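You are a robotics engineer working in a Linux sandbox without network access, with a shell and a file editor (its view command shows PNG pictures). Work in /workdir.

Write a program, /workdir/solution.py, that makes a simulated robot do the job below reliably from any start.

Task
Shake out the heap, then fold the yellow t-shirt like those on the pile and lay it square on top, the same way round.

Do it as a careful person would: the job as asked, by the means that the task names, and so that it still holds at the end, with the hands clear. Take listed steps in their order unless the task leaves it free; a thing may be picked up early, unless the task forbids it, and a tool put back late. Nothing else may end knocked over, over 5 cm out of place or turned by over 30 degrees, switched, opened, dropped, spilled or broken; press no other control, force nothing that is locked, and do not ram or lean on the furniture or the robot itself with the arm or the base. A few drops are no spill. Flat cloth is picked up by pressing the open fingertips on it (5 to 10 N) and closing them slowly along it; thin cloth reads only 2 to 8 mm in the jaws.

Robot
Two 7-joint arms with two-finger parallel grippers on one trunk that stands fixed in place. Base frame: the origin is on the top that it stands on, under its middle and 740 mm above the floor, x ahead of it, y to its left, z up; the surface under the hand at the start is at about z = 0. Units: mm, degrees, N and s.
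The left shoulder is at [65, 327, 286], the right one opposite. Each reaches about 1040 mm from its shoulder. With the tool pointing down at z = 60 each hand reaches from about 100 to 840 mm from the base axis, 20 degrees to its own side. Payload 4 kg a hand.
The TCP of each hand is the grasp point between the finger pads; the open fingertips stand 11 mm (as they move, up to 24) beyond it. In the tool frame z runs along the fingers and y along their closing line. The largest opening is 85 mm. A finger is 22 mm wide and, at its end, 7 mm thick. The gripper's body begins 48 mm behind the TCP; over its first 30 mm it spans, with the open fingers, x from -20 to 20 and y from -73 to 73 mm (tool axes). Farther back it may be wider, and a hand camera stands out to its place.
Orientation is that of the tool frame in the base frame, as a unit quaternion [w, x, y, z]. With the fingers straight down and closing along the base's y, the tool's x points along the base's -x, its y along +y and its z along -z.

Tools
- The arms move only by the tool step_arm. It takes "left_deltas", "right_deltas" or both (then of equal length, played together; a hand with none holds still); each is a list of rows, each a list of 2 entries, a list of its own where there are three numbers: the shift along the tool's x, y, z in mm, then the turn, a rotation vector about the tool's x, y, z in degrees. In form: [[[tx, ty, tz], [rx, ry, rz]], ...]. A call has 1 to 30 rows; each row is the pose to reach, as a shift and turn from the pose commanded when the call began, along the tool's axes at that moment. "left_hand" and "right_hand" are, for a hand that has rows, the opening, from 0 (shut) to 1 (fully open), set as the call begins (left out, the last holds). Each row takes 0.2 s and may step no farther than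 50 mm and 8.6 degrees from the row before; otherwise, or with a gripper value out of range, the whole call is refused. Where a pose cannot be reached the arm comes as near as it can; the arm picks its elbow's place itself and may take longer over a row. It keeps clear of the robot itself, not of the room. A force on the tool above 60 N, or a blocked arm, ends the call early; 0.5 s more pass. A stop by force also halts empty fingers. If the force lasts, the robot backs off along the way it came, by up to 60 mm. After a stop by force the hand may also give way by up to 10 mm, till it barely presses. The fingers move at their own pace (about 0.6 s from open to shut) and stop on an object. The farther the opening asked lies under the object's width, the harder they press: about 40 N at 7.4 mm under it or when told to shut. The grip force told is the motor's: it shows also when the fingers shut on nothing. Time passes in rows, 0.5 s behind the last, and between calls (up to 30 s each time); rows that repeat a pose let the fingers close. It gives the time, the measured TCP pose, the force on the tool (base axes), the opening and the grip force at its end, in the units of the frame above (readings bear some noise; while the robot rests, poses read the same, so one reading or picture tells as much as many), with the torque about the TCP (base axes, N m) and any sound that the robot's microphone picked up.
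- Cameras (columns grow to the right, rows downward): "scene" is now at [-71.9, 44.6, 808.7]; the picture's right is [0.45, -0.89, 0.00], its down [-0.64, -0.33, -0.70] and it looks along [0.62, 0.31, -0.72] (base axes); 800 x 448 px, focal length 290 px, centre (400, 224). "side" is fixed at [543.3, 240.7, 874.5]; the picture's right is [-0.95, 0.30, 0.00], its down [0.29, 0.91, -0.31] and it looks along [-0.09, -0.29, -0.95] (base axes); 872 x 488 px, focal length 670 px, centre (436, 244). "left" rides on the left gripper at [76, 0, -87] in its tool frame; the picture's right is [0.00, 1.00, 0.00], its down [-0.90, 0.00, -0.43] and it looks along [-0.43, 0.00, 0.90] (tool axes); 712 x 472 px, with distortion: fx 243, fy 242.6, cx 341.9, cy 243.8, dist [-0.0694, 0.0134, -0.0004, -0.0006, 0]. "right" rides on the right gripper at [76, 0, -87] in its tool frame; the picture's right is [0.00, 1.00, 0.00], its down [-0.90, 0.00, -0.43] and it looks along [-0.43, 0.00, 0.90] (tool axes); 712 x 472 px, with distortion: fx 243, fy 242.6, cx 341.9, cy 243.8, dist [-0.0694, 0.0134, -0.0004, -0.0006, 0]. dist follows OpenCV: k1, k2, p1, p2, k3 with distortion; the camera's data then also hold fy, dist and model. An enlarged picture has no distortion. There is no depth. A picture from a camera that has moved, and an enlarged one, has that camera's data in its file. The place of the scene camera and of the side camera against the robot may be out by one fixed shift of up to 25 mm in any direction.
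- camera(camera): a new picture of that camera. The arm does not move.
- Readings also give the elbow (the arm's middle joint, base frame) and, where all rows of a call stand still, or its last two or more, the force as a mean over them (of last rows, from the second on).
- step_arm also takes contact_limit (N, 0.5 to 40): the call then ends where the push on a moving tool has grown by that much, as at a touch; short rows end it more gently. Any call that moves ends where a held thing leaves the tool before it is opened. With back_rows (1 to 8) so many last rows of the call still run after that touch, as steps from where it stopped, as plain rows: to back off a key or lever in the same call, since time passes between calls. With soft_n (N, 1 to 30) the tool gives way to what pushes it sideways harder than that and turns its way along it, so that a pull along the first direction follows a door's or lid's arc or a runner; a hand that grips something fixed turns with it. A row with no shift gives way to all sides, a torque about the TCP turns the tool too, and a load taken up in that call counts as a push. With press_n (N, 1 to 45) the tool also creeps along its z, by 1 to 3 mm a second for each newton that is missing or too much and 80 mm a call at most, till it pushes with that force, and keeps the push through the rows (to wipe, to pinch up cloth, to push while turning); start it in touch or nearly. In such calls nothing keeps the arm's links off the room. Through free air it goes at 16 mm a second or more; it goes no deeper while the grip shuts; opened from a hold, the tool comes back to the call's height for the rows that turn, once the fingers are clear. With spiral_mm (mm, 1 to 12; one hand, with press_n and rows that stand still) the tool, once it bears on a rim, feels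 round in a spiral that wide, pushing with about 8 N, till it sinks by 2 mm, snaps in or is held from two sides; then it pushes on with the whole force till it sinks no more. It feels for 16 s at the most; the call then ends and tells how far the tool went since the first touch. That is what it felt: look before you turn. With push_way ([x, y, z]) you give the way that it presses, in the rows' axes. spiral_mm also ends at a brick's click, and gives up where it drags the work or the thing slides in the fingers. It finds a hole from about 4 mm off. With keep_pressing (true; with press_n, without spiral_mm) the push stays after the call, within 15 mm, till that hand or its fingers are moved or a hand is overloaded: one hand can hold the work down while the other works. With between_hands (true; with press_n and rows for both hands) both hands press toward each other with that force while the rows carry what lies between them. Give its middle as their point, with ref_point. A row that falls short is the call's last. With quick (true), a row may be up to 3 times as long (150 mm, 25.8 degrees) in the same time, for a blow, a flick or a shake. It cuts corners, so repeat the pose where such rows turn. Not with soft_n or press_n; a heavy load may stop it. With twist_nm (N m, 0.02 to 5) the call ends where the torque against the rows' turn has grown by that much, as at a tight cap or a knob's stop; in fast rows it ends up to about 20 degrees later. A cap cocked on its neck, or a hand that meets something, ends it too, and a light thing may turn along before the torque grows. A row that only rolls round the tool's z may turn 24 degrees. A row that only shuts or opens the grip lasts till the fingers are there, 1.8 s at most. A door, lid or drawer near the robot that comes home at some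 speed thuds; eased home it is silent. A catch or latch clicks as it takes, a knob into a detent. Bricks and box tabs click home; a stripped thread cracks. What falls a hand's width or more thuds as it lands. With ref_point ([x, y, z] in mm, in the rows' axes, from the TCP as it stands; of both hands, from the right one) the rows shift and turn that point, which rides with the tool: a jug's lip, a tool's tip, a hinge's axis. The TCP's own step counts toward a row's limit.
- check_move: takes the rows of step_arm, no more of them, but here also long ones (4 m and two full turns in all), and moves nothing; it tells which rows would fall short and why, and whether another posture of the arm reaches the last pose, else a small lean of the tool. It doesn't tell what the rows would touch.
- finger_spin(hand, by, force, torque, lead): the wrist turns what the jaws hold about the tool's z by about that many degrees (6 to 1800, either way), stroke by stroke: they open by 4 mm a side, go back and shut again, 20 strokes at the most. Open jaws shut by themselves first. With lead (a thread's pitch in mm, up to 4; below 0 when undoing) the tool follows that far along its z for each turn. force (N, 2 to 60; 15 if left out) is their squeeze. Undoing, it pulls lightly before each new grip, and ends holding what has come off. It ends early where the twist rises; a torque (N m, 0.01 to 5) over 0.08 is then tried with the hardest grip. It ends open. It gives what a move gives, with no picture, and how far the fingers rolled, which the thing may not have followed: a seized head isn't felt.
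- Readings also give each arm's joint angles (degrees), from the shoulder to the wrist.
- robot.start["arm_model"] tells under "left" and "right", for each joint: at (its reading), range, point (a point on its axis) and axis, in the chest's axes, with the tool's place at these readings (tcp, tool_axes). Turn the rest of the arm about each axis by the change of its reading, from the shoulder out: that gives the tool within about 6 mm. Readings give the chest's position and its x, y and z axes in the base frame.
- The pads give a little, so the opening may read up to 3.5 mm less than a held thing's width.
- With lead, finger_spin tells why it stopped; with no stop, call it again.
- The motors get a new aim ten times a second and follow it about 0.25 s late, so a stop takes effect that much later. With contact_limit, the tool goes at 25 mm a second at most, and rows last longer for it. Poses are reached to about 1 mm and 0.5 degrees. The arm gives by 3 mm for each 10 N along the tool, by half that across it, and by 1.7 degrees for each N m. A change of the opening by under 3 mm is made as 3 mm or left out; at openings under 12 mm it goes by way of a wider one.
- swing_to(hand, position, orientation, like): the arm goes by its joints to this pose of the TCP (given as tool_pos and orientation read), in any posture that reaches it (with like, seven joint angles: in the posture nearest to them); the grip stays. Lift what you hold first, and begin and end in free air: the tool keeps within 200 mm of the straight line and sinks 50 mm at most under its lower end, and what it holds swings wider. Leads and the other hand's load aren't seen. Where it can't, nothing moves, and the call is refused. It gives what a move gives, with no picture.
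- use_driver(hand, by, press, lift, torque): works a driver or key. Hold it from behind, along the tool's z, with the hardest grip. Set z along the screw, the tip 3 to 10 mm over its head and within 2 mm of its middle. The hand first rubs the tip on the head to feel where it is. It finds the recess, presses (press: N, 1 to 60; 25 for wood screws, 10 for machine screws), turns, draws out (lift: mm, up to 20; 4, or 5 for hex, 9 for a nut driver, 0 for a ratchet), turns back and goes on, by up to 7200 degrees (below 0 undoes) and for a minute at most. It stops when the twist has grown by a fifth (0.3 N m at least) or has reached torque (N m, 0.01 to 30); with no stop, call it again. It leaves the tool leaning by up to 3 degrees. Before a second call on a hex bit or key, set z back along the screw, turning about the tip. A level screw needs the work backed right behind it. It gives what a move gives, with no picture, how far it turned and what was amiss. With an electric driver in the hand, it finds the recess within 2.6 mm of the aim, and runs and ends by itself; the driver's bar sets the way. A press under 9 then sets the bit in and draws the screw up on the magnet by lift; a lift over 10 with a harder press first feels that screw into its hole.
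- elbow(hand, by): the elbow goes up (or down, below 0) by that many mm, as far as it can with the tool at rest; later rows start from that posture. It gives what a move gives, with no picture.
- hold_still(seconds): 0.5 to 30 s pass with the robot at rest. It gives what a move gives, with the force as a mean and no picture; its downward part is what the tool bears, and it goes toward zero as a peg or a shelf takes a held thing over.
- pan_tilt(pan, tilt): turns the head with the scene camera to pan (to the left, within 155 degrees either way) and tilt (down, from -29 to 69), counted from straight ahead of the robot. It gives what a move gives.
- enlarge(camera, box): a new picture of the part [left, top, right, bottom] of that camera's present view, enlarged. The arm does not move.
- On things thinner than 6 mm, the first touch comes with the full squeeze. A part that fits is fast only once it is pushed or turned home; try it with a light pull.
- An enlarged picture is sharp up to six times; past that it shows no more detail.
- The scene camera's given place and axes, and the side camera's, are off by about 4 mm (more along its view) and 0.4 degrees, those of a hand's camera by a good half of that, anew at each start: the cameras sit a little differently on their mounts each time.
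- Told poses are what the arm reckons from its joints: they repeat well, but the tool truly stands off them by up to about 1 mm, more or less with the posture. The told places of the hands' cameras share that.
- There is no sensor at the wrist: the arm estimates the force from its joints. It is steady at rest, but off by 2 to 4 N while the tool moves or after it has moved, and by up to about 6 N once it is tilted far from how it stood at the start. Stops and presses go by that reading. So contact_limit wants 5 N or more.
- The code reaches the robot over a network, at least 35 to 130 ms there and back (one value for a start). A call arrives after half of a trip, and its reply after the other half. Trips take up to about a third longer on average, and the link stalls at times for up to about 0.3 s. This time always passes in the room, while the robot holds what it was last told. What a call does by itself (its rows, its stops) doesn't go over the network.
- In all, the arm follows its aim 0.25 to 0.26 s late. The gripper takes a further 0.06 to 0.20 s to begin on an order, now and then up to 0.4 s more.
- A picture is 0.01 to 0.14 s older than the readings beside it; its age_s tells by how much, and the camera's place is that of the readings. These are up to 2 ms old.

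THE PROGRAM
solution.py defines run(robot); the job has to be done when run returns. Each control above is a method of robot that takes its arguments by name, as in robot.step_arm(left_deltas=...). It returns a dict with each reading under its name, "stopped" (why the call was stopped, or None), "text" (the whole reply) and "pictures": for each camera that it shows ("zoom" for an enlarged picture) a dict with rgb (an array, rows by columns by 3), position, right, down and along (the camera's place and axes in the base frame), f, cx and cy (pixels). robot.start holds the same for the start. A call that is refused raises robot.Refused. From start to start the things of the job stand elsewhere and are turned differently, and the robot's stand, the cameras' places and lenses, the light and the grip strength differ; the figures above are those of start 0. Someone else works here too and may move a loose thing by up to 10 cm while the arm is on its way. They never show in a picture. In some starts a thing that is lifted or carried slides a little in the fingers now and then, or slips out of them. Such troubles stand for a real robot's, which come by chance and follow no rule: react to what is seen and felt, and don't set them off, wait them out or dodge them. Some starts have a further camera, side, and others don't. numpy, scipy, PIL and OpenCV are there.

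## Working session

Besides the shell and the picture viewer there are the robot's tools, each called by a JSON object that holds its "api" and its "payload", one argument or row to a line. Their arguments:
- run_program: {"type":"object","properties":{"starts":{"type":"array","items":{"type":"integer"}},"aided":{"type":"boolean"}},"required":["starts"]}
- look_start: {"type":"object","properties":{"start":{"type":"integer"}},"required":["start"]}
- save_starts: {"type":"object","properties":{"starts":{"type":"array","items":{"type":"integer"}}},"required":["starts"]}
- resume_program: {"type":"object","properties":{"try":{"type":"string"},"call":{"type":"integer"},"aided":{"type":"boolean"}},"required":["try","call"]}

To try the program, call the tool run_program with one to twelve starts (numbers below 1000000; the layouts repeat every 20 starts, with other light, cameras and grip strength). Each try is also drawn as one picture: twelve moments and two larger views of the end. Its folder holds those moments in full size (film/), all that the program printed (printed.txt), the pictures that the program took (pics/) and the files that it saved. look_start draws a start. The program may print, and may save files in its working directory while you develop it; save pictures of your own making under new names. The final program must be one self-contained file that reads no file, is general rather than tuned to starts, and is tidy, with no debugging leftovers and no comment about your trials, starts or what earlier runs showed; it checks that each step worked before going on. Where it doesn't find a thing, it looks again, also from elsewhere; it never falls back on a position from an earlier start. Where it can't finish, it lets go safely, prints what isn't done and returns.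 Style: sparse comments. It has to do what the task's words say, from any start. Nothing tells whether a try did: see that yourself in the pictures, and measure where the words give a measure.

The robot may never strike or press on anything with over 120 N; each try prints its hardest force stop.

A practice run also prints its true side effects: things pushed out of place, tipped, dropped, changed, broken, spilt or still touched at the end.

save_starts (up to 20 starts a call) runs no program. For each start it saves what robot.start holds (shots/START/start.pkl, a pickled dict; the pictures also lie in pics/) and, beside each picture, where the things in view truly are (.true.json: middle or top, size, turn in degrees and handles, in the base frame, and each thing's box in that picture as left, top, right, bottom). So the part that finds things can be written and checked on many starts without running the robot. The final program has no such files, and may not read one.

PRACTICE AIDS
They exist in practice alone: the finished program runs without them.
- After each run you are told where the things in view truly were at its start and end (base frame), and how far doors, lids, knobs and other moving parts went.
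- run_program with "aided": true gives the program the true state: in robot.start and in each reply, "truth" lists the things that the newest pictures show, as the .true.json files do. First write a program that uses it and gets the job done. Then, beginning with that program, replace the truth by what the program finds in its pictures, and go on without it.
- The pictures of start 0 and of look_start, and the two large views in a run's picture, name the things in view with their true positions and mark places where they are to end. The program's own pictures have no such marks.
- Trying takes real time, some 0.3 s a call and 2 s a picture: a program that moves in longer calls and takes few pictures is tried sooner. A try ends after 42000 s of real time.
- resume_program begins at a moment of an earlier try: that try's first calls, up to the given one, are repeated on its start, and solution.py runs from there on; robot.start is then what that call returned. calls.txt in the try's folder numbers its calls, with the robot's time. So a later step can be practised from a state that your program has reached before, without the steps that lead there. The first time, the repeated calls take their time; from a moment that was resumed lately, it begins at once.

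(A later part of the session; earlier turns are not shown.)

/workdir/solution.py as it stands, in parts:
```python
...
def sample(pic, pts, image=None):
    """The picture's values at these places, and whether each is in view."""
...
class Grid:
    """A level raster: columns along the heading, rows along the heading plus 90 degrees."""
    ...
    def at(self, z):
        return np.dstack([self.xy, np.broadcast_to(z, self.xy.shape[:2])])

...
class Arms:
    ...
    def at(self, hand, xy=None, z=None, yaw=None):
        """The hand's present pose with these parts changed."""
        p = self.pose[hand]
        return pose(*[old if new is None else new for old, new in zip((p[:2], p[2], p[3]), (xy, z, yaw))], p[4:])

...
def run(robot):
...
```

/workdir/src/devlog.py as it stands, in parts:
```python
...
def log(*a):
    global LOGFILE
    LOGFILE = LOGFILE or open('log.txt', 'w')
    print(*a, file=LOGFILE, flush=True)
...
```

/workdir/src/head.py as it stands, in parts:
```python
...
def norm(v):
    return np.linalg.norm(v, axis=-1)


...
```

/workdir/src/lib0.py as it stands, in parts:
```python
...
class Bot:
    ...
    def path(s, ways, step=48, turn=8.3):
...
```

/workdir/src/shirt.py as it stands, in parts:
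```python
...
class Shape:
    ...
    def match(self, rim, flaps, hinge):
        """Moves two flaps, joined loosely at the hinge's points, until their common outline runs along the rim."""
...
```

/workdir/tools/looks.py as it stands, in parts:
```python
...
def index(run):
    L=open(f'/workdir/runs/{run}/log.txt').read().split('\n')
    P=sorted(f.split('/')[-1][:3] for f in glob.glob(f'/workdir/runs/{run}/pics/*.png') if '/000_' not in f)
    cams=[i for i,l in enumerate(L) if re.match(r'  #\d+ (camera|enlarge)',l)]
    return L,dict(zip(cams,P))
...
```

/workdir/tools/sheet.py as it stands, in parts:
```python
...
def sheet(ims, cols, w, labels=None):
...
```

{"api": "run_program", "payload": {
  "starts": [261,262,266,269,270,271,276,278,279,281,286,290],
  "aided": true
}}

```text
start 261: the program ran to its end; ended at 390 s after 217 calls; force stops 0; side effects: none; picture: runs/019_start261/film.png
truly, at the start (base frame, mm): yellow t-shirt middle [666.0, 206.0, 35.0], its own corners (two of the hem, then the upper outer ends) [[702.0, 279.0, 2.0], [688.0, 202.0, 1.0], [569.0, 231.0, 1.0], [757.0, 233.0, 3.0]], the middle of its top edge [581.0, 142.0, 2.0], 17% lying open; folded yellow t-shirt middle [354.0, 420.0, 31.0], turned 50.0 degrees; folded yellow t-shirt middle [348.0, 419.0, 10.0], turned 48.0 degrees
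truly, at the end (base frame, mm): yellow t-shirt middle [367.0, 441.0, 53.0], its own corners (two of the hem, then the upper outer ends) [[252.0, 478.0, 47.0], [336.0, 546.0, 43.0], [361.0, 493.0, 43.0], [399.0, 480.0, 59.0]], the middle of its top edge [254.0, 495.0, 43.0], 29% lying open; folded yellow t-shirt middle [354.0, 420.0, 31.0], turned 50.0 degrees; folded yellow t-shirt middle [348.0, 419.0, 10.0], turned 48.0 degrees
Not done: experiment over

start 262: the program ran to its end; ended at 358 s after 202 calls; force stops 0; side effects: none; picture: runs/019_start262/film.png
truly, at the start (base frame, mm): yellow t-shirt middle [638.0, 301.0, 35.0], its own corners (two of the hem, then the upper outer ends) [[707.0, 343.0, 2.0], [654.0, 285.0, 1.0], [568.0, 373.0, 1.0], [729.0, 275.0, 3.0]], the middle of its top edge [532.0, 291.0, 2.0], 17% lying open; folded yellow t-shirt middle [350.0, 575.0, 31.0], turned 35.0 degrees; folded yellow t-shirt middle [354.0, 580.0, 10.0], turned 33.0 degrees
truly, at the end (base frame, mm): yellow t-shirt middle [370.0, 577.0, 54.0], its own corners (two of the hem, then the upper outer ends) [[297.0, 675.0, 43.0], [351.0, 672.0, 43.0], [382.0, 568.0, 42.0], [387.0, 620.0, 64.0]], the middle of its top edge [302.0, 677.0, 57.0], 27% lying open; folded yellow t-shirt middle [349.0, 575.0, 31.0], turned 35.0 degrees; folded yellow t-shirt middle [354.0, 580.0, 10.0], turned 33.0 degrees
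Not done: experiment over

start 266: the program ran to its end; ended at 391 s after 226 calls; force stops 0; side effects: none; picture: runs/019_start266/film.png
truly, at the start (base frame, mm): yellow t-shirt middle [393.0, -457.0, 35.0], its own corners (two of the hem, then the upper outer ends) [[448.0, -517.0, 2.0], [380.0, -477.0, 1.0], [450.0, -375.0, 1.0], [386.0, -552.0, 3.0]], the middle of its top edge [364.0, -355.0, 2.0], 17% lying open; folded yellow t-shirt middle [583.0, -187.0, 31.0], turned -35.0 degrees; folded yellow t-shirt middle [580.0, -180.0, 10.0], turned -36.0 degrees
truly, at the end (base frame, mm): yellow t-shirt middle [568.0, -237.0, 50.0], its own corners (two of the hem, then the upper outer ends) [[538.0, -296.0, 47.0], [463.0, -252.0, 32.0], [537.0, -143.0, 42.0], [648.0, -212.0, 55.0]], the middle of its top edge [651.0, -91.0, 43.0], 31% lying open
Not done: experiment over

start 269: the program ran to its end; ended at 368 s after 211 calls; force stops 0; side effects: none; picture: runs/019_start269/film.png
truly, at the start (base frame, mm): yellow t-shirt middle [518.0, 326.0, 35.0], its own corners (two of the hem, then the upper outer ends) [[581.0, 378.0, 2.0], [537.0, 313.0, 1.0], [440.0, 389.0, 1.0], [613.0, 314.0, 3.0]], the middle of its top edge [415.0, 303.0, 2.0], 17% lying open; folded yellow t-shirt middle [315.0, 524.0, 31.0], turned 40.0 degrees; folded yellow t-shirt middle [317.0, 527.0, 10.0], turned 39.0 degrees
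truly, at the end (base frame, mm): yellow t-shirt middle [334.0, 533.0, 53.0], its own corners (two of the hem, then the upper outer ends) [[253.0, 605.0, 51.0], [300.0, 605.0, 43.0], [312.0, 532.0, 43.0], [365.0, 585.0, 67.0]], the middle of its top edge [238.0, 626.0, 42.0], 29% lying open; folded yellow t-shirt middle [315.0, 524.0, 31.0], turned 40.0 degrees; folded yellow t-shirt middle [317.0, 527.0, 10.0], turned 39.0 degrees
Not done: experiment over

start 270: the program ran to its end; ended at 401 s after 221 calls; force stops 0; side effects: none; picture: runs/019_start270/film.png
truly, at the start (base frame, mm): yellow t-shirt middle [660.0, 170.0, 35.0], its own corners (two of the hem, then the upper outer ends) [[718.0, 226.0, 2.0], [679.0, 158.0, 1.0], [576.0, 225.0, 1.0], [754.0, 164.0, 3.0]], the middle of its top edge [558.0, 138.0, 2.0], 17% lying open; folded yellow t-shirt middle [364.0, 379.0, 31.0], turned 21.0 degrees; folded yellow t-shirt middle [361.0, 377.0, 10.0], turned 20.0 degrees
truly, at the end (base frame, mm): yellow t-shirt middle [376.0, 388.0, 52.0], its own corners (two of the hem, then the upper outer ends) [[295.0, 480.0, 45.0], [360.0, 485.0, 43.0], [357.0, 429.0, 42.0], [418.0, 408.0, 59.0]], the middle of its top edge [305.0, 501.0, 49.0], 30% lying open; folded yellow t-shirt middle [364.0, 379.0, 31.0], turned 21.0 degrees; folded yellow t-shirt middle [361.0, 377.0, 10.0], turned 20.0 degrees
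Not done: experiment over

start 271: the program ran to its end; ended at 535 s after 308 calls; force stops 0; side effects: none; picture: runs/019_start271/film.png
truly, at the start (base frame, mm): yellow t-shirt middle [532.0, 274.0, 35.0], its own corners (two of the hem, then the upper outer ends) [[599.0, 320.0, 2.0], [550.0, 258.0, 1.0], [459.0, 342.0, 1.0], [625.0, 253.0, 3.0]], the middle of its top edge [427.0, 259.0, 2.0], 17% lying open; folded yellow t-shirt middle [283.0, 461.0, 31.0], turned 24.0 degrees; folded yellow t-shirt middle [281.0, 460.0, 10.0], turned 22.0 degrees
truly, at the end (base frame, mm): yellow t-shirt middle [288.0, 457.0, 52.0], its own corners (two of the hem, then the upper outer ends) [[216.0, 559.0, 43.0], [268.0, 556.0, 43.0], [240.0, 455.0, 42.0], [319.0, 486.0, 53.0]], the middle of its top edge [231.0, 568.0, 48.0], 27% lying open; folded yellow t-shirt middle [273.0, 462.0, 31.0], turned 23.0 degrees; folded yellow t-shirt middle [279.0, 461.0, 10.0], turned 22.0 degrees
Not done: experiment over

start 276: the program ran to its end; ended at 414 s after 239 calls; force stops 0; side effects: none; picture: runs/019_start276/film.png
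truly, at the start (base frame, mm): yellow t-shirt middle [229.0, -511.0, 35.0], its own corners (two of the hem, then the upper outer ends) [[296.0, -556.0, 2.0], [221.0, -533.0, 1.0], [264.0, -418.0, 1.0], [244.0, -605.0, 3.0]], the middle of its top edge [175.0, -419.0, 2.0], 17% lying open; folded yellow t-shirt middle [447.0, -184.0, 31.0], turned -42.0 degrees; folded yellow t-shirt middle [447.0, -179.0, 10.0], turned -43.0 degrees
truly, at the end (base frame, mm): yellow t-shirt middle [213.0, 127.0, 15.0], its own corners (two of the hem, then the upper outer ends) [[180.0, 361.0, 34.0], [209.0, 363.0, 3.0], [311.0, -6.0, 8.0], [334.0, 53.0, 2.0]], the middle of its top edge [161.0, -97.0, 23.0], 29% lying open
Not done: the shirt is not folded and stacked

start 278: the program ran to its end; ended at 391 s after 220 calls; force stops 0; side effects: none; picture: runs/019_start278/film.png
truly, at the start (base frame, mm): yellow t-shirt middle [490.0, 256.0, 35.0], its own corners (two of the hem, then the upper outer ends) [[538.0, 321.0, 2.0], [511.0, 247.0, 1.0], [399.0, 297.0, 1.0], [584.0, 266.0, 3.0]], the middle of its top edge [395.0, 208.0, 2.0], 17% lying open; folded yellow t-shirt middle [347.0, 447.0, 31.0], turned 49.0 degrees; folded yellow t-shirt middle [341.0, 447.0, 10.0], turned 47.0 degrees
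truly, at the end (base frame, mm): yellow t-shirt middle [372.0, 462.0, 55.0], its own corners (two of the hem, then the upper outer ends) [[289.0, 506.0, 43.0], [395.0, 508.0, 49.0], [350.0, 471.0, 42.0], [375.0, 501.0, 61.0]], the middle of its top edge [255.0, 528.0, 43.0], 30% lying open; folded yellow t-shirt middle [346.0, 447.0, 31.0], turned 49.0 degrees; folded yellow t-shirt middle [341.0, 447.0, 10.0], turned 47.0 degrees
Not done: experiment over

start 279: the program ran to its end; ended at 434 s after 249 calls; force stops 0; side effects: none; picture: runs/019_start279/film.png
truly, at the start (base frame, mm): yellow t-shirt middle [554.0, 318.0, 35.0], its own corners (two of the hem, then the upper outer ends) [[594.0, 389.0, 2.0], [576.0, 313.0, 1.0], [458.0, 348.0, 1.0], [646.0, 340.0, 3.0]], the middle of its top edge [466.0, 259.0, 2.0], 17% lying open; folded yellow t-shirt middle [286.0, 561.0, 31.0], turned 33.0 degrees; folded yellow t-shirt middle [290.0, 565.0, 10.0], turned 31.0 degrees
truly, at the end (base frame, mm): yellow t-shirt middle [301.0, 561.0, 54.0], its own corners (two of the hem, then the upper outer ends) [[201.0, 643.0, 52.0], [257.0, 642.0, 43.0], [258.0, 547.0, 43.0], [341.0, 585.0, 60.0]], the middle of its top edge [231.0, 661.0, 49.0], 26% lying open; folded yellow t-shirt middle [286.0, 561.0, 31.0], turned 33.0 degrees; folded yellow t-shirt middle [290.0, 565.0, 10.0], turned 31.0 degrees
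Not done: experiment over

start 281: the program ran to its end; ended at 398 s after 222 calls; force stops 0; side effects: none; picture: runs/019_start281/film.png
truly, at the start (base frame, mm): yellow t-shirt middle [666.0, 207.0, 35.0], its own corners (two of the hem, then the upper outer ends) [[702.0, 279.0, 2.0], [688.0, 202.0, 1.0], [568.0, 231.0, 1.0], [757.0, 233.0, 3.0]], the middle of its top edge [581.0, 143.0, 2.0], 17% lying open; folded yellow t-shirt middle [354.0, 420.0, 31.0], turned 50.0 degrees; folded yellow t-shirt middle [348.0, 419.0, 10.0], turned 48.0 degrees
truly, at the end (base frame, mm): yellow t-shirt middle [379.0, 441.0, 44.0], its own corners (two of the hem, then the upper outer ends) [[259.0, 483.0, 44.0], [370.0, 566.0, 2.0], [418.0, 512.0, 26.0], [398.0, 481.0, 49.0]], the middle of its top edge [259.0, 490.0, 47.0], 33% lying open; folded yellow t-shirt middle [354.0, 420.0, 31.0], turned 50.0 degrees; folded yellow t-shirt middle [348.0, 419.0, 10.0], turned 48.0 degrees
Not done: experiment over

start 286: the program ran to its end; ended at 395 s after 225 calls; force stops 0; side effects: none; picture: runs/019_start286/film.png
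truly, at the start (base frame, mm): yellow t-shirt middle [393.0, -457.0, 35.0], its own corners (two of the hem, then the upper outer ends) [[448.0, -517.0, 2.0], [380.0, -477.0, 1.0], [450.0, -375.0, 1.0], [386.0, -552.0, 3.0]], the middle of its top edge [364.0, -355.0, 2.0], 17% lying open; folded yellow t-shirt middle [583.0, -187.0, 31.0], turned -35.0 degrees; folded yellow t-shirt middle [580.0, -180.0, 10.0], turned -36.0 degrees
truly, at the end (base frame, mm): yellow t-shirt middle [575.0, -232.0, 52.0], its own corners (two of the hem, then the upper outer ends) [[586.0, -256.0, 53.0], [501.0, -229.0, 43.0], [567.0, -157.0, 42.0], [647.0, -195.0, 60.0]], the middle of its top edge [650.0, -87.0, 44.0], 30% lying open
Not done: experiment over

start 290: the program ran to its end; ended at 434 s after 262 calls; force stops 0; side effects: none; picture: runs/019_start290/film.png
truly, at the start (base frame, mm): yellow t-shirt middle [660.0, 170.0, 35.0], its own corners (two of the hem, then the upper outer ends) [[718.0, 226.0, 2.0], [679.0, 158.0, 1.0], [576.0, 225.0, 1.0], [754.0, 165.0, 3.0]], the middle of its top edge [558.0, 138.0, 2.0], 17% lying open; folded yellow t-shirt middle [364.0, 379.0, 31.0], turned 21.0 degrees; folded yellow t-shirt middle [361.0, 377.0, 10.0], turned 20.0 degrees
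truly, at the end (base frame, mm): yellow t-shirt middle [382.0, 366.0, 54.0], its own corners (two of the hem, then the upper outer ends) [[323.0, 452.0, 43.0], [379.0, 400.0, 47.0], [346.0, 399.0, 42.0], [409.0, 410.0, 60.0]], the middle of its top edge [322.0, 491.0, 44.0], 30% lying open; folded yellow t-shirt middle [364.0, 379.0, 31.0], turned 21.0 degrees; folded yellow t-shirt middle [361.0, 377.0, 10.0], turned 20.0 degrees
Not done: experiment over
```

```bash
cd /workdir && cat > tools/variants.py <<'E'
import sys,re,ast,glob,numpy as np,collections
T=collections.defaultdict(dict); runs=sys.argv[1:]
for r in runs:
    nb=0
    for l in open(f'/workdir/runs/{r}/log.txt'):
        m=re.match(r'SHOT (\w+) end (\S+) (\[\[.*\]\]) (\[.*\])',l)
        if m:
            n=m[1]
            if n=='base': nb+=1; n+=str(nb)
            T[n][r]=(float(m[2]),np.array(ast.literal_eval(m[3])),ast.literal_eval(m[4]))
print('top_z   ',*[r[-3:]+' ' for r in runs])
for n in sorted(T):
    v=[T[n][r][0] for r in T[n]]
    print(f'{n:8}',*[f'{T[n][r][0]:4.0f}' if r in T[n] else '   -' for r in runs],' mean %.1f  >=92: %d/%d'%(np.mean(v),sum(x>=92 for x in v),len(v)))
def corner(C,t): return C[np.argmin(np.linalg.norm(C[:,:2]-t,axis=1))]
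for t in((-107,-122),(-107,122)):
  print('corner',t)
  for n in sorted(T):
    v=np.array([corner(T[n][r][1],t) for r in T[n]])
    print(f'{n:8}',*['%4d,%4d'%tuple(corner(T[n][r][1],t)[:2]) if r in T[n] else '        -' for r in runs],' mean',v.mean(0).round(),'sd',v.std(0).round())
print('neck')
for n in sorted(T): print(f'{n:8}',*['%4d,%4d'%tuple(T[n][r][2]) if r in T[n] else '        -' for r in runs])
E
python3 tools/variants.py $(ls runs | grep ^019 | grep -v 276); for r in runs/019*; do echo $r; grep -E "in-plane|^stack|SKIP|LOST|released|   stack" $r/log.txt | cut -c1-200; done
```

```text
top_z    261  262  266  269  270  271  278  279  281  286  290 
again      84   88   88   83   83   94   92   99   82   94   86  mean 88.5  >=92: 4/11
base1      89   99   88   82   80   93   88  103   82   83   89  mean 88.7  >=92: 3/11
base2      83   95   95   93   79   99   93   93   87  101   91  mean 91.7  >=92: 7/11
deep       83  103   93   80   87  102   90   97   86   94   90  mean 91.4  >=92: 5/11
drag       88   91   95   90   77   79   88   83   94   97   85  mean 87.9  >=92: 3/11
fast       85   95   91   82   77   99   87   78   81   95   89  mean 87.2  >=92: 3/11
high       82   92   99   86   86  104   91   94   86   87   91  mean 90.7  >=92: 4/11
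inw        90   93  103   87   85  107   90   84   87  107   95  mean 93.5  >=92: 5/11
low        88   99   88   84   78   96   98   79   82   83   85  mean 87.3  >=92: 3/11
out        86   95   89   80   85   92   78   79   82   90   91  mean 86.1  >=92: 2/11
roll       86   96   99   79   79   97   88   78   83   77   90  mean 86.5  >=92: 3/11
slack      86   90   86   81   90  105  110   88   85   97   92  mean 91.8  >=92: 4/11
taut       87   96   92   77   80   80   92   86   81   94   96  mean 87.4  >=92: 5/11
corner (-107, -122)
again    -118, -81 -126, -95  -74,-197 -125, -97  -91, -90 -103,-101  -85,-141 -120, -65 -164,-103  -89,-155  -93,-120  mean [-108. -113.   49.] sd [24. 36. 18.]
base1     -79,-113 -105, -92 -103, -96 -123, -96  -93,-111  -83,-109 -121,-102  -93,-103  -86,-121  -63,-120  -73,-127  mean [ -93. -108.   66.] sd [18. 11.  9.]
base2     -93, -96  -73,-105  -79,-186 -105, -80  -69,-116  -92, -99  -62,-142 -111, -75  -95,-114  -97,-155  -86,-118  mean [ -87. -117.   56.] sd [15. 31. 18.]
deep      -81,-123  -82, -92  -75,-115 -120,-100  -99,-101  -96, -85 -112,-105 -104,-103  -91,-118 -104,-137  -86,-117  mean [ -95. -109.   61.] sd [13. 14. 15.]
drag      -82,-124  -72,-103  -60,-128  -74,-101  -69,-124  -88,-122  -69,-134  -84,-114  -78,-110  -58,-132  -68,-126  mean [ -73. -120.   65.] sd [ 9. 11.  6.]
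fast      -85,-124 -100, -82  -76,-112 -116, -98  -95,-116 -104, -93 -119,-107 -105,-101  -88,-129  -99,-142  -87,-118  mean [ -98. -111.   63.] sd [13. 16. 13.]
high     -100,-132 -116, -77  -81,-114 -122, -99 -107,-112  -99,-105 -122,-104 -109,-106  -96,-127  -86,-121  -88,-130  mean [-102. -112.   62.] sd [14. 15. 12.]
inw       -97, -89 -106, -78  -86,-122 -114, -77  -75,-115  -95, -87  -77,-127 -112, -97 -120, -98 -101,-150  -81,-121  mean [ -97. -106.   60.] sd [15. 22. 10.]
low       -80,-107  -82, -98  -47,-125 -114, -66  -92, -96  -67,-113  -62,-124 -106, -90  -86,-109  -50,-115  -71,-122  mean [ -78. -106.   64.] sd [20. 17. 10.]
out       -91,-102  -96, -88  -62,-123 -118,-100  -90, -98 -105,-107 -102,-131 -110, -94  -91,-123  -88,-164  -82,-121  mean [ -94. -114.   61.] sd [14. 21. 15.]
roll      -88,-110  -88, -95  -65,-180 -127, -97  -90,-101 -102, -89  -98,-123 -108,-101  -83,-126  -66,-127  -83,-128  mean [ -91. -116.   58.] sd [17. 24. 15.]
slack    -108,-108  -93,-100 -108, -91 -121, -93  -90, -92 -100, -88  -60,-134 -107, -89  -99,-105 -112,-128  -89,-114  mean [ -99. -104.   61.] sd [15. 15. 12.]
taut      -83,-122 -116, -65 -109, -99 -123,-100  -98, -98 -126,-107  -75,-130 -117,-100 -107,-112 -109,-145  -77,-128  mean [-104. -110.   59.] sd [17. 20. 17.]
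corner (-107, 122)
again    -125, 116 -101,  97  -91, 113  -98, 111 -123, 122 -102, 106 -128, 108 -102, 106 -152,  85 -100, 108 -113, 109  mean [-112.  107.   42.] sd [17.  9. 10.]
base1     -94, 118  -84, 108  -79, 117 -104, 103 -111, 108 -107, 102 -107,  83 -106,  96  -92, 114 -115,  90 -105, 100  mean [-100.  104.   50.] sd [11. 11.  6.]
base2    -111, 105  -82, 122  -86, 103 -102, 117 -116, 116 -104, 105 -118,  97 -106, 116 -107, 107  -95, 101 -107, 109  mean [-103.  109.   46.] sd [11.  7.  4.]
deep      -85, 116  -73, 115  -78, 124 -105, 106 -114, 102 -105, 104 -105,  85 -101, 103 -103, 105  -93, 106  -94, 115  mean [-96. 107.  48.] sd [12. 10.  5.]
drag      -84, 113  -95, 115  -84,  97  -93, 119 -101, 118  -99, 105  -95, 103  -89, 118  -92, 108  -86, 105  -89, 112  mean [-92. 110.  49.] sd [5. 7. 4.]
fast      -95, 114  -94, 112  -88, 122 -102, 106 -111, 113 -104, 100 -104,  90  -89, 128 -106, 104  -94, 107 -100, 114  mean [-99. 110.  47.] sd [ 7. 10.  4.]
high      -85, 107  -86, 108  -86, 113 -102,  98  -98, 109  -99,  89  -63, 109  -83, 110 -104,  89  -87, 114 -100, 105  mean [-90. 105.  47.] sd [11.  8.  6.]
inw      -108,  97  -96, 113  -94,  90 -110, 113 -120, 111 -106, 102  -89,  97  -91, 124  -97, 116  -97,  99 -112, 104  mean [-102.  106.   47.] sd [ 9. 10.  5.]
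low      -100, 113 -102, 108  -88, 126 -104, 120 -114, 119 -111, 112 -119, 106  -96, 137 -104, 124 -107, 112 -111, 112  mean [-105.  117.   51.] sd [8. 9. 7.]
out      -103, 111 -101, 105  -87, 120 -106, 111 -109, 115 -106, 106 -115,  81  -99, 131  -96, 120 -102, 103  -98, 113  mean [-102.  111.   47.] sd [ 7. 12.  5.]
roll     -103, 101 -102,  95  -86, 101 -104, 107 -117, 111 -104, 105 -113,  94  -90, 128 -106, 106 -109, 107 -108, 103  mean [-104.  105.   46.] sd [9. 9. 5.]
slack     -93, 110  -96,  99  -89, 121 -103, 105 -112, 111 -105, 104  -77, 109  -94, 113  -96, 112  -94, 106  -96, 117  mean [-96. 110.  47.] sd [9. 6. 5.]
taut      -94, 118  -95, 113 -104,  93  -93, 116 -111, 115 -104, 104  -99,  97  -93, 107 -114, 102 -102, 104 -108, 100  mean [-102.  106.   43.] sd [7. 8. 5.]
neck
again      14, 121  -13, 110    0, 116    4, 127    6, 135    3, 113    2, 119    2, 115    9, 115   -1, 121    0, 121
base1       3, 118   -6, 106   -2, 113    6, 121    0, 122   -5, 110   -5, 108   -5, 111    3, 122   -1, 120    3, 117
base2       6, 123   -7, 111   -3, 110    9, 125    2, 132    0, 115   -1, 121   -1, 119    5, 123   -3, 116    2, 119
deep        2, 117  -10, 103    2, 112    6, 121    1, 128   -3, 113   -5, 112    0, 117    5, 123   -2, 118    8, 122
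drag        2, 117   -7, 110   -2, 108    8, 127    0, 127   -5, 110   -3, 117    0, 116    4, 122   -1, 118    6, 120
fast        3, 118   -8, 109    2, 113    9, 121    0, 126   -3, 111   -2, 112    1, 119    5, 121   -1, 119    3, 119
high        1, 113   -9, 102   -7, 103    5, 121   -1, 126   -5, 104   -5, 106   -5, 107    4, 116    1, 119    3, 117
inw         6, 121   -4, 114   -4, 106   11, 125    0, 129   -1, 113    0, 119    2, 118    9, 126   -5, 115    7, 121
low         7, 123   -5, 110    5, 116   10, 124    4, 129    0, 118    3, 126    4, 125    5, 128    1, 125    7, 121
out         8, 125   -8, 107    4, 117    6, 119    1, 126   -3, 114   -4, 110    1, 124    2, 123   -2, 119    4, 119
roll        5, 120   -8, 105   -3, 110    8, 121    0, 127   -1, 113   -3, 118   -1, 119    5, 121    1, 123    2, 118
slack       5, 115   -9, 101    0, 106    8, 117    3, 124    0, 110    2, 116    0, 112    5, 120    0, 115    7, 117
taut        0, 122   -7, 107   -5, 110    3, 125    0, 128   -3, 115   -2, 126   -3, 118    2, 126   -1, 120    1, 120
runs/019_start261
   stack 4.5 side 1 (1, (180, 180), 8, np.float64(47.19144710903336)) gap 29 [374.  75.   0. -46.   3.  -4.] [496. -50.   0. -46.  -3.   4.] | [374. 559. 253. -43.   6.  -5.] [493. 431. 253. -43.  20.
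   in-plane [[8.0, 8.0, 8.0, 8.0, 8.0, 8.0], [-8.0, -8.0, -8.0, -8.0, -8.0, -8.0]]
stack [-0.  3.] -0.4 [208. 240.] 66.0 mark [-10. -52.] out 9
SHOT released 82.0 [[-94, -94, 59], [-106, 106, 41], [103, 116, 44], [97, -111, 56]] [12, 126]
stack [17.  4.] 1.2 [216. 231.] 62.0 mark [-19. -45.] out 10
SHOT again released 76.0 [[-120, -79, 55], [-125, 116, 32], [94, 107, 52], [88, -109, 54]] [15, 125]
runs/019_start262
   stack 9.7 side 1 (1, (180, 180), 8, None) gap 29 [424. 206.   0. -36.   4.  -3.] [565. 103.   0. -36.  -4.   3.] | [404. 700. 253. -58.   4.  -7.] [483. 544. 253. -58.  20.  56.] | [234. 592.  61. 
   in-plane [[32.0, 33.0, 37.0, 29.0, 20.0, 17.0], [-8.0, -8.0, -8.0, -8.0, -8.0, -8.0]]
stack [-1.  5.] 0.2 [211. 226.] 68.0 mark [-14. -53.] out 6
SHOT released 94.0 [[-85, 122, 48], [96, 120, 46], [97, -106, 56], [-74, -106, 78]] [-10, 112]
stack [12.  3.] 1.6 [208. 222.] 66.0 mark [-33. -57.] out 13
SHOT again released 81.0 [[-102, 97, 42], [78, 119, 45], [84, -109, 44], [-127, -98, 49]] [-14, 111]
runs/019_start266
   stack 3.5 side 1 (1, (180, 180), 8, np.float64(-36.08916053788747)) gap 29 [297. -33.   0. -37.   4.  -3.] [ 435. -138.    0.  -37.   -4.    3.] | [ 708. -185.  250. -126.   20.  -25.] [ 614. -332.
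   in-plane [[8.0, 8.0, 8.0, 8.0, 8.0, 8.0], [-8.0, -8.0, -8.0, -8.0, -8.0, -8.0]]
stack [ -8. -31.] 4.4 [191. 266.] 76.0 mark [  4. -25.] out 23
SHOT released 94.0 [[-81, -185, 21], [-86, 103, 49], [105, 90, 57], [85, -121, 46]] [-3, 110]
stack [  4. -29.] 2.5 [193. 293.] 46.0 mark [  7. -23.] out 14
SHOT again released 83.0 [[-77, -196, 17], [-91, 114, 46], [90, 95, 55], [51, -150, 24]] [0, 117]
runs/019_start269
   stack 7.5 side 1 (1, (180, 180), 8, None) gap 29 [404. 166.   0. -36.   4.  -3.] [545.  65.   0. -36.  -4.   3.] | [360. 656. 252. -52.   5.  -6.] [457. 511. 252. -52.  15.  48.] | [203. 532.  60. 
   in-plane [[25.0, 26.0, 28.0, 22.0, 14.0, 12.0], [-8.0, -8.0, -8.0, -8.0, -8.0, -8.0]]
stack [6. 7.] 1.8 [210. 230.] 68.0 mark [-14. -38.] out 11
SHOT released 92.0 [[-102, 117, 38], [108, 108, 49], [88, -119, 41], [-105, -79, 72]] [8, 127]
stack [12.  5.] 2.8 [212. 240.] 62.0 mark [-21. -47.] out 13
SHOT again released 79.0 [[-99, 111, 43], [86, 117, 54], [82, -122, 48], [-115, -106, 28]] [1, 126]
runs/019_start270
   stack 2.8 side 1 (1, (180, 180), 8, np.float64(20.60476214778699)) gap 29 [367.  63.   0. -56.   3.  -4.] [463. -82.   0. -56.  -3.   4.] | [447. 490. 252. -69.   3.  -7.] [500. 324. 252. -69.  20.
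   in-plane [[8.0, 8.0, 8.0, 8.0, 8.0, 8.0], [-8.0, -8.0, -8.0, -8.0, -8.0, -8.0]]
stack [4. 4.] -0.6 [214. 244.] 66.0 mark [ -4. -54.] out 10
SHOT released 79.0 [[-113, 117, 42], [97, 123, 51], [99, -113, 55], [-70, -115, 63]] [6, 132]
stack [11.  8.] -0.7 [207. 243.] 66.0 mark [-11. -49.] out 12
SHOT again released 78.0 [[-116, 125, 42], [86, 114, 48], [93, -111, 49], [-91, -91, 59]] [15, 137]
runs/019_start271
   stack 6.9 side 1 (1, (0, 0), 8, None) gap 29 [307. 204.   0.  62.  -2.  -4.] [226.  50.   0.  62.   2.   4.] | [353. 574. 253. 112.   3.  -7.] [412. 410. 253. 112.   7.  29.] | [167. 501.  61. 112.
   in-plane [[23.0, 23.0, 24.0, 15.0, 8.0, 8.0], [-6.0, -8.0, -8.0, -8.0, -8.0, -11.0]]
stack [-0. -1.] 0.3 [210. 230.] 62.0 mark [ -1. -42.] out 9
SHOT released 97.0 [[-102, 106, 45], [102, 114, 45], [102, -120, 49], [-100, -90, 75]] [1, 116]
stack [ 9. -1.] 1.3 [203. 232.] 58.0 mark [-14. -42.] out 9
SHOT again released 78.0 [[-102, 106, 44], [93, 110, 49], [91, -121, 53], [-106, -101, 63]] [3, 114]
runs/019_start276
runs/019_start278
   stack 5.2 side 1 (1, (0, 180), 8, np.float64(48.11150033268703)) gap 78 [381. 149.   0. 129.   3.  -4.] [490.  14.   0. -51.  -3.   4.] | [365. 582. 252. 138.   6.  -5.] [485. 455. 252. -42.  22.  
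   in-plane [[8.0, 8.0, 8.0, 8.0, 8.0, 8.0], [-8.0, -8.0, -8.0, -8.0, -8.0, -8.0]]
stack [ 7. -6.] 2.8 [204. 239.] 80.0 mark [-13. -39.] out 11
SHOT released 91.0 [[-73, -134, 56], [-112, 103, 43], [96, 114, 47], [83, -115, 62]] [-2, 123]
stack [ 17. -10.] -1.8 [206. 237.] 76.0 mark [ -9. -30.] out 16
SHOT again released 88.0 [[-87, -142, 52], [-119, 113, 37], [94, 103, 51], [60, -121, 56]] [0, 123]
runs/019_start279
   stack 9.6 side 1 (1, (180, 180), 8, None) gap 29 [407. 233.   0. -31.   4.  -3.] [557. 144.   0. -31.  -4.   3.] | [344. 689. 253. -59.   4.  -7.] [424. 534. 253. -59.  14.  50.] | [173. 584.  61. 
   in-plane [[31.0, 32.0, 35.0, 27.0, 18.0, 15.0], [-7.0, -8.0, -8.0, -8.0, -8.0, -8.0]]
stack [2. 5.] 1.3 [212. 230.] 56.0 mark [  4. -48.] out 7
SHOT released 92.0 [[-104, 116, 48], [101, 120, 44], [103, -109, 60], [-111, -76, 66]] [0, 120]
stack [7. 5.] 1.3 [207. 222.] 60.0 mark [ -3. -45.] out 13
SHOT again released 89.0 [[-106, 105, 47], [88, 120, 46], [101, -109, 56], [-113, -75, 47]] [-1, 116]
runs/019_start281
   stack 4.6 side 1 (1, (180, 180), 8, None) gap 29 [367.  46.   0. -45.   4.  -4.] [490. -77.   0. -45.  -4.   4.] | [376. 556. 253. -42.   6.  -5.] [497. 430. 253. -42.  13.  39.] | [243. 406.  61. 
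   in-plane [[14.0, 15.0, 16.0, 13.0, 9.0, 8.0], [-8.0, -8.0, -8.0, -8.0, -6.0, -2.0]]
stack [1. 3.] -1.1 [217. 238.] 70.0 mark [ -9. -49.] out 6
SHOT released 87.0 [[-95, -114, 61], [-105, 109, 50], [91, 113, 49], [98, -108, 54]] [7, 123]
stack [25.  2.] 0.5 [233. 229.] 66.0 mark [-31. -48.] out 17
SHOT again released 74.0 [[-166, -100, 14], [-148, 88, 10], [71, 125, 62], [91, -107, 51]] [13, 118]
runs/019_start286
   stack 3.6 side 1 (1, (180, 180), 8, np.float64(-35.65209826415289)) gap 29 [312. -18.   0. -34.   4.  -3.] [ 455. -117.    0.  -34.   -4.    3.] | [ 712. -184.  249. -126.   21.  -25.] [ 619. -331.
   in-plane [[8.0, 8.0, 8.0, 8.0, 8.0, 8.0], [-8.0, -8.0, -8.0, -8.0, -8.0, -8.0]]
stack [ -6. -25.] 4.8 [198. 266.] 70.0 mark [-10. -29.] out 16
SHOT released 100.0 [[-98, -154, 20], [-96, 96, 44], [103, 96, 57], [94, -118, 48]] [2, 119]
stack [  4. -22.] 3.0 [184. 268.] 70.0 mark [-12. -30.] out 14
SHOT again released 82.0 [[-97, -152, 41], [-103, 104, 42], [97, 97, 54], [74, -122, 51]] [4, 122]
runs/019_start290
   stack 2.7 side 1 (1, (180, 180), 8, np.float64(20.08051147412647)) gap 29 [341.  35.   0. -50.   3.  -4.] [454. -98.   0. -50.  -3.   4.] | [443. 489. 252. -70.   3.  -8.] [495. 323. 252. -70.  19.
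   in-plane [[8.0, 8.0, 8.0, 8.0, 8.0, 8.0], [-8.0, -8.0, -8.0, -8.0, -8.0, -8.0]]
stack [-1. -9.] -0.5 [202. 237.] 72.0 mark [ -1. -41.] out 9
SHOT released 89.0 [[-107, 109, 45], [106, 93, 61], [92, -123, 46], [-89, -118, 68]] [2, 119]
stack [ 8. -6.] -1.4 [199. 240.] 68.0 mark [-10. -43.] out 12
SHOT again released 79.0 [[-117, 106, 34], [88, 103, 59], [82, -124, 59], [-97, -119, 61]] [0, 122]
```

```bash
cd /workdir && cat > tools/shots.py <<'E'
"shots.py out tagregex cols size run...: pictures before SHOT/stack lines, as top views in the pile's frame (held side left)"
import sys,re,glob,cv2,numpy as np; sys.path[:0]=['/workdir','/workdir/tools']
import solution as S; from tops import pic; from sheet import sheet; from looks import index
ims=[];lab=[]; W=int(sys.argv[4])
for a in sys.argv[5:]:
    L,P=index(a); last=None; got=[]
    for i,l in enumerate(L):
        if i in P: last=P[i]
        m=re.match(r'pile now \[\s*(\S+)\s+(\S+)\] (\S+)',l)
        if m: c=(float(m[1]),float(m[2])); hd=float(m[3])
        if re.match(sys.argv[2],l):
            g=S.Grid(c,175,350/W,hd-90); p=pic(a,last); im=np.ascontiguousarray(S.sample(p,g.at(60))[0][::-1,:,::-1])
            got.append((a[9:]+' '+' '.join(l.split()[1:4]),im))
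    if 'SHOT' in sys.argv[2]: got.sort(key=lambda x:x[0].split()[1])
    ims+=[g[1] for g in got]; lab+=[g[0] for g in got]
cv2.imwrite(sys.argv[1],sheet(ims,int(sys.argv[3]),W,lab))
E
python3 tools/shots.py v/f.png 'stack \[' 6 320 $(ls runs | grep ^019 | grep -v 276)
```

```text
(no output)
```

View /workdir/v/f.png

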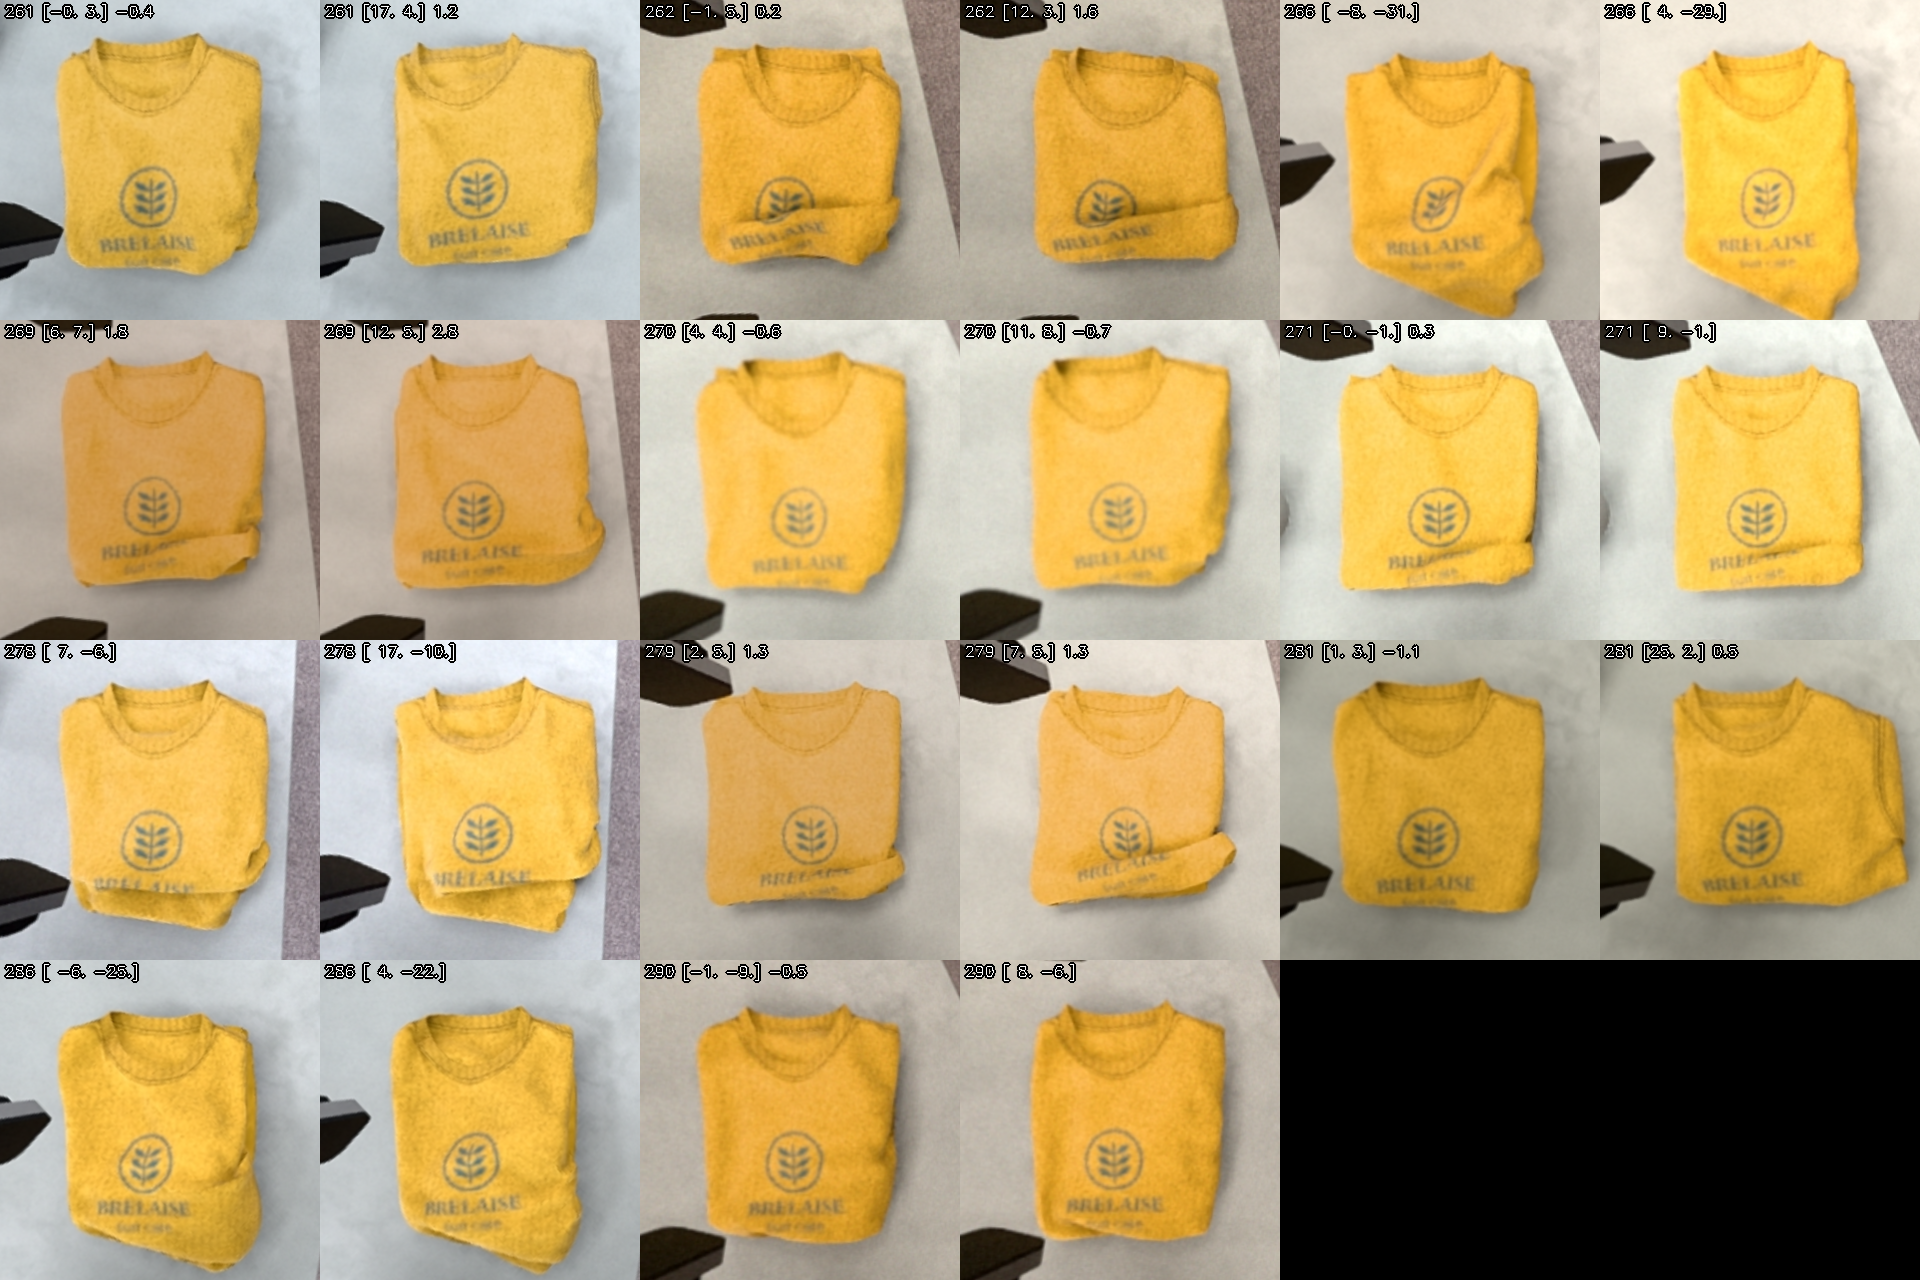

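```bash
cd /workdir && python3 tools/shots.py v/f.png 'SHOT \w+ end' 13 150 $(ls runs | grep ^019 | grep -v 276); python3 -c "
import cv2; print(cv2.imread('/workdir/v/f.png').shape)"
```

```text
(1650, 1950, 3)
```

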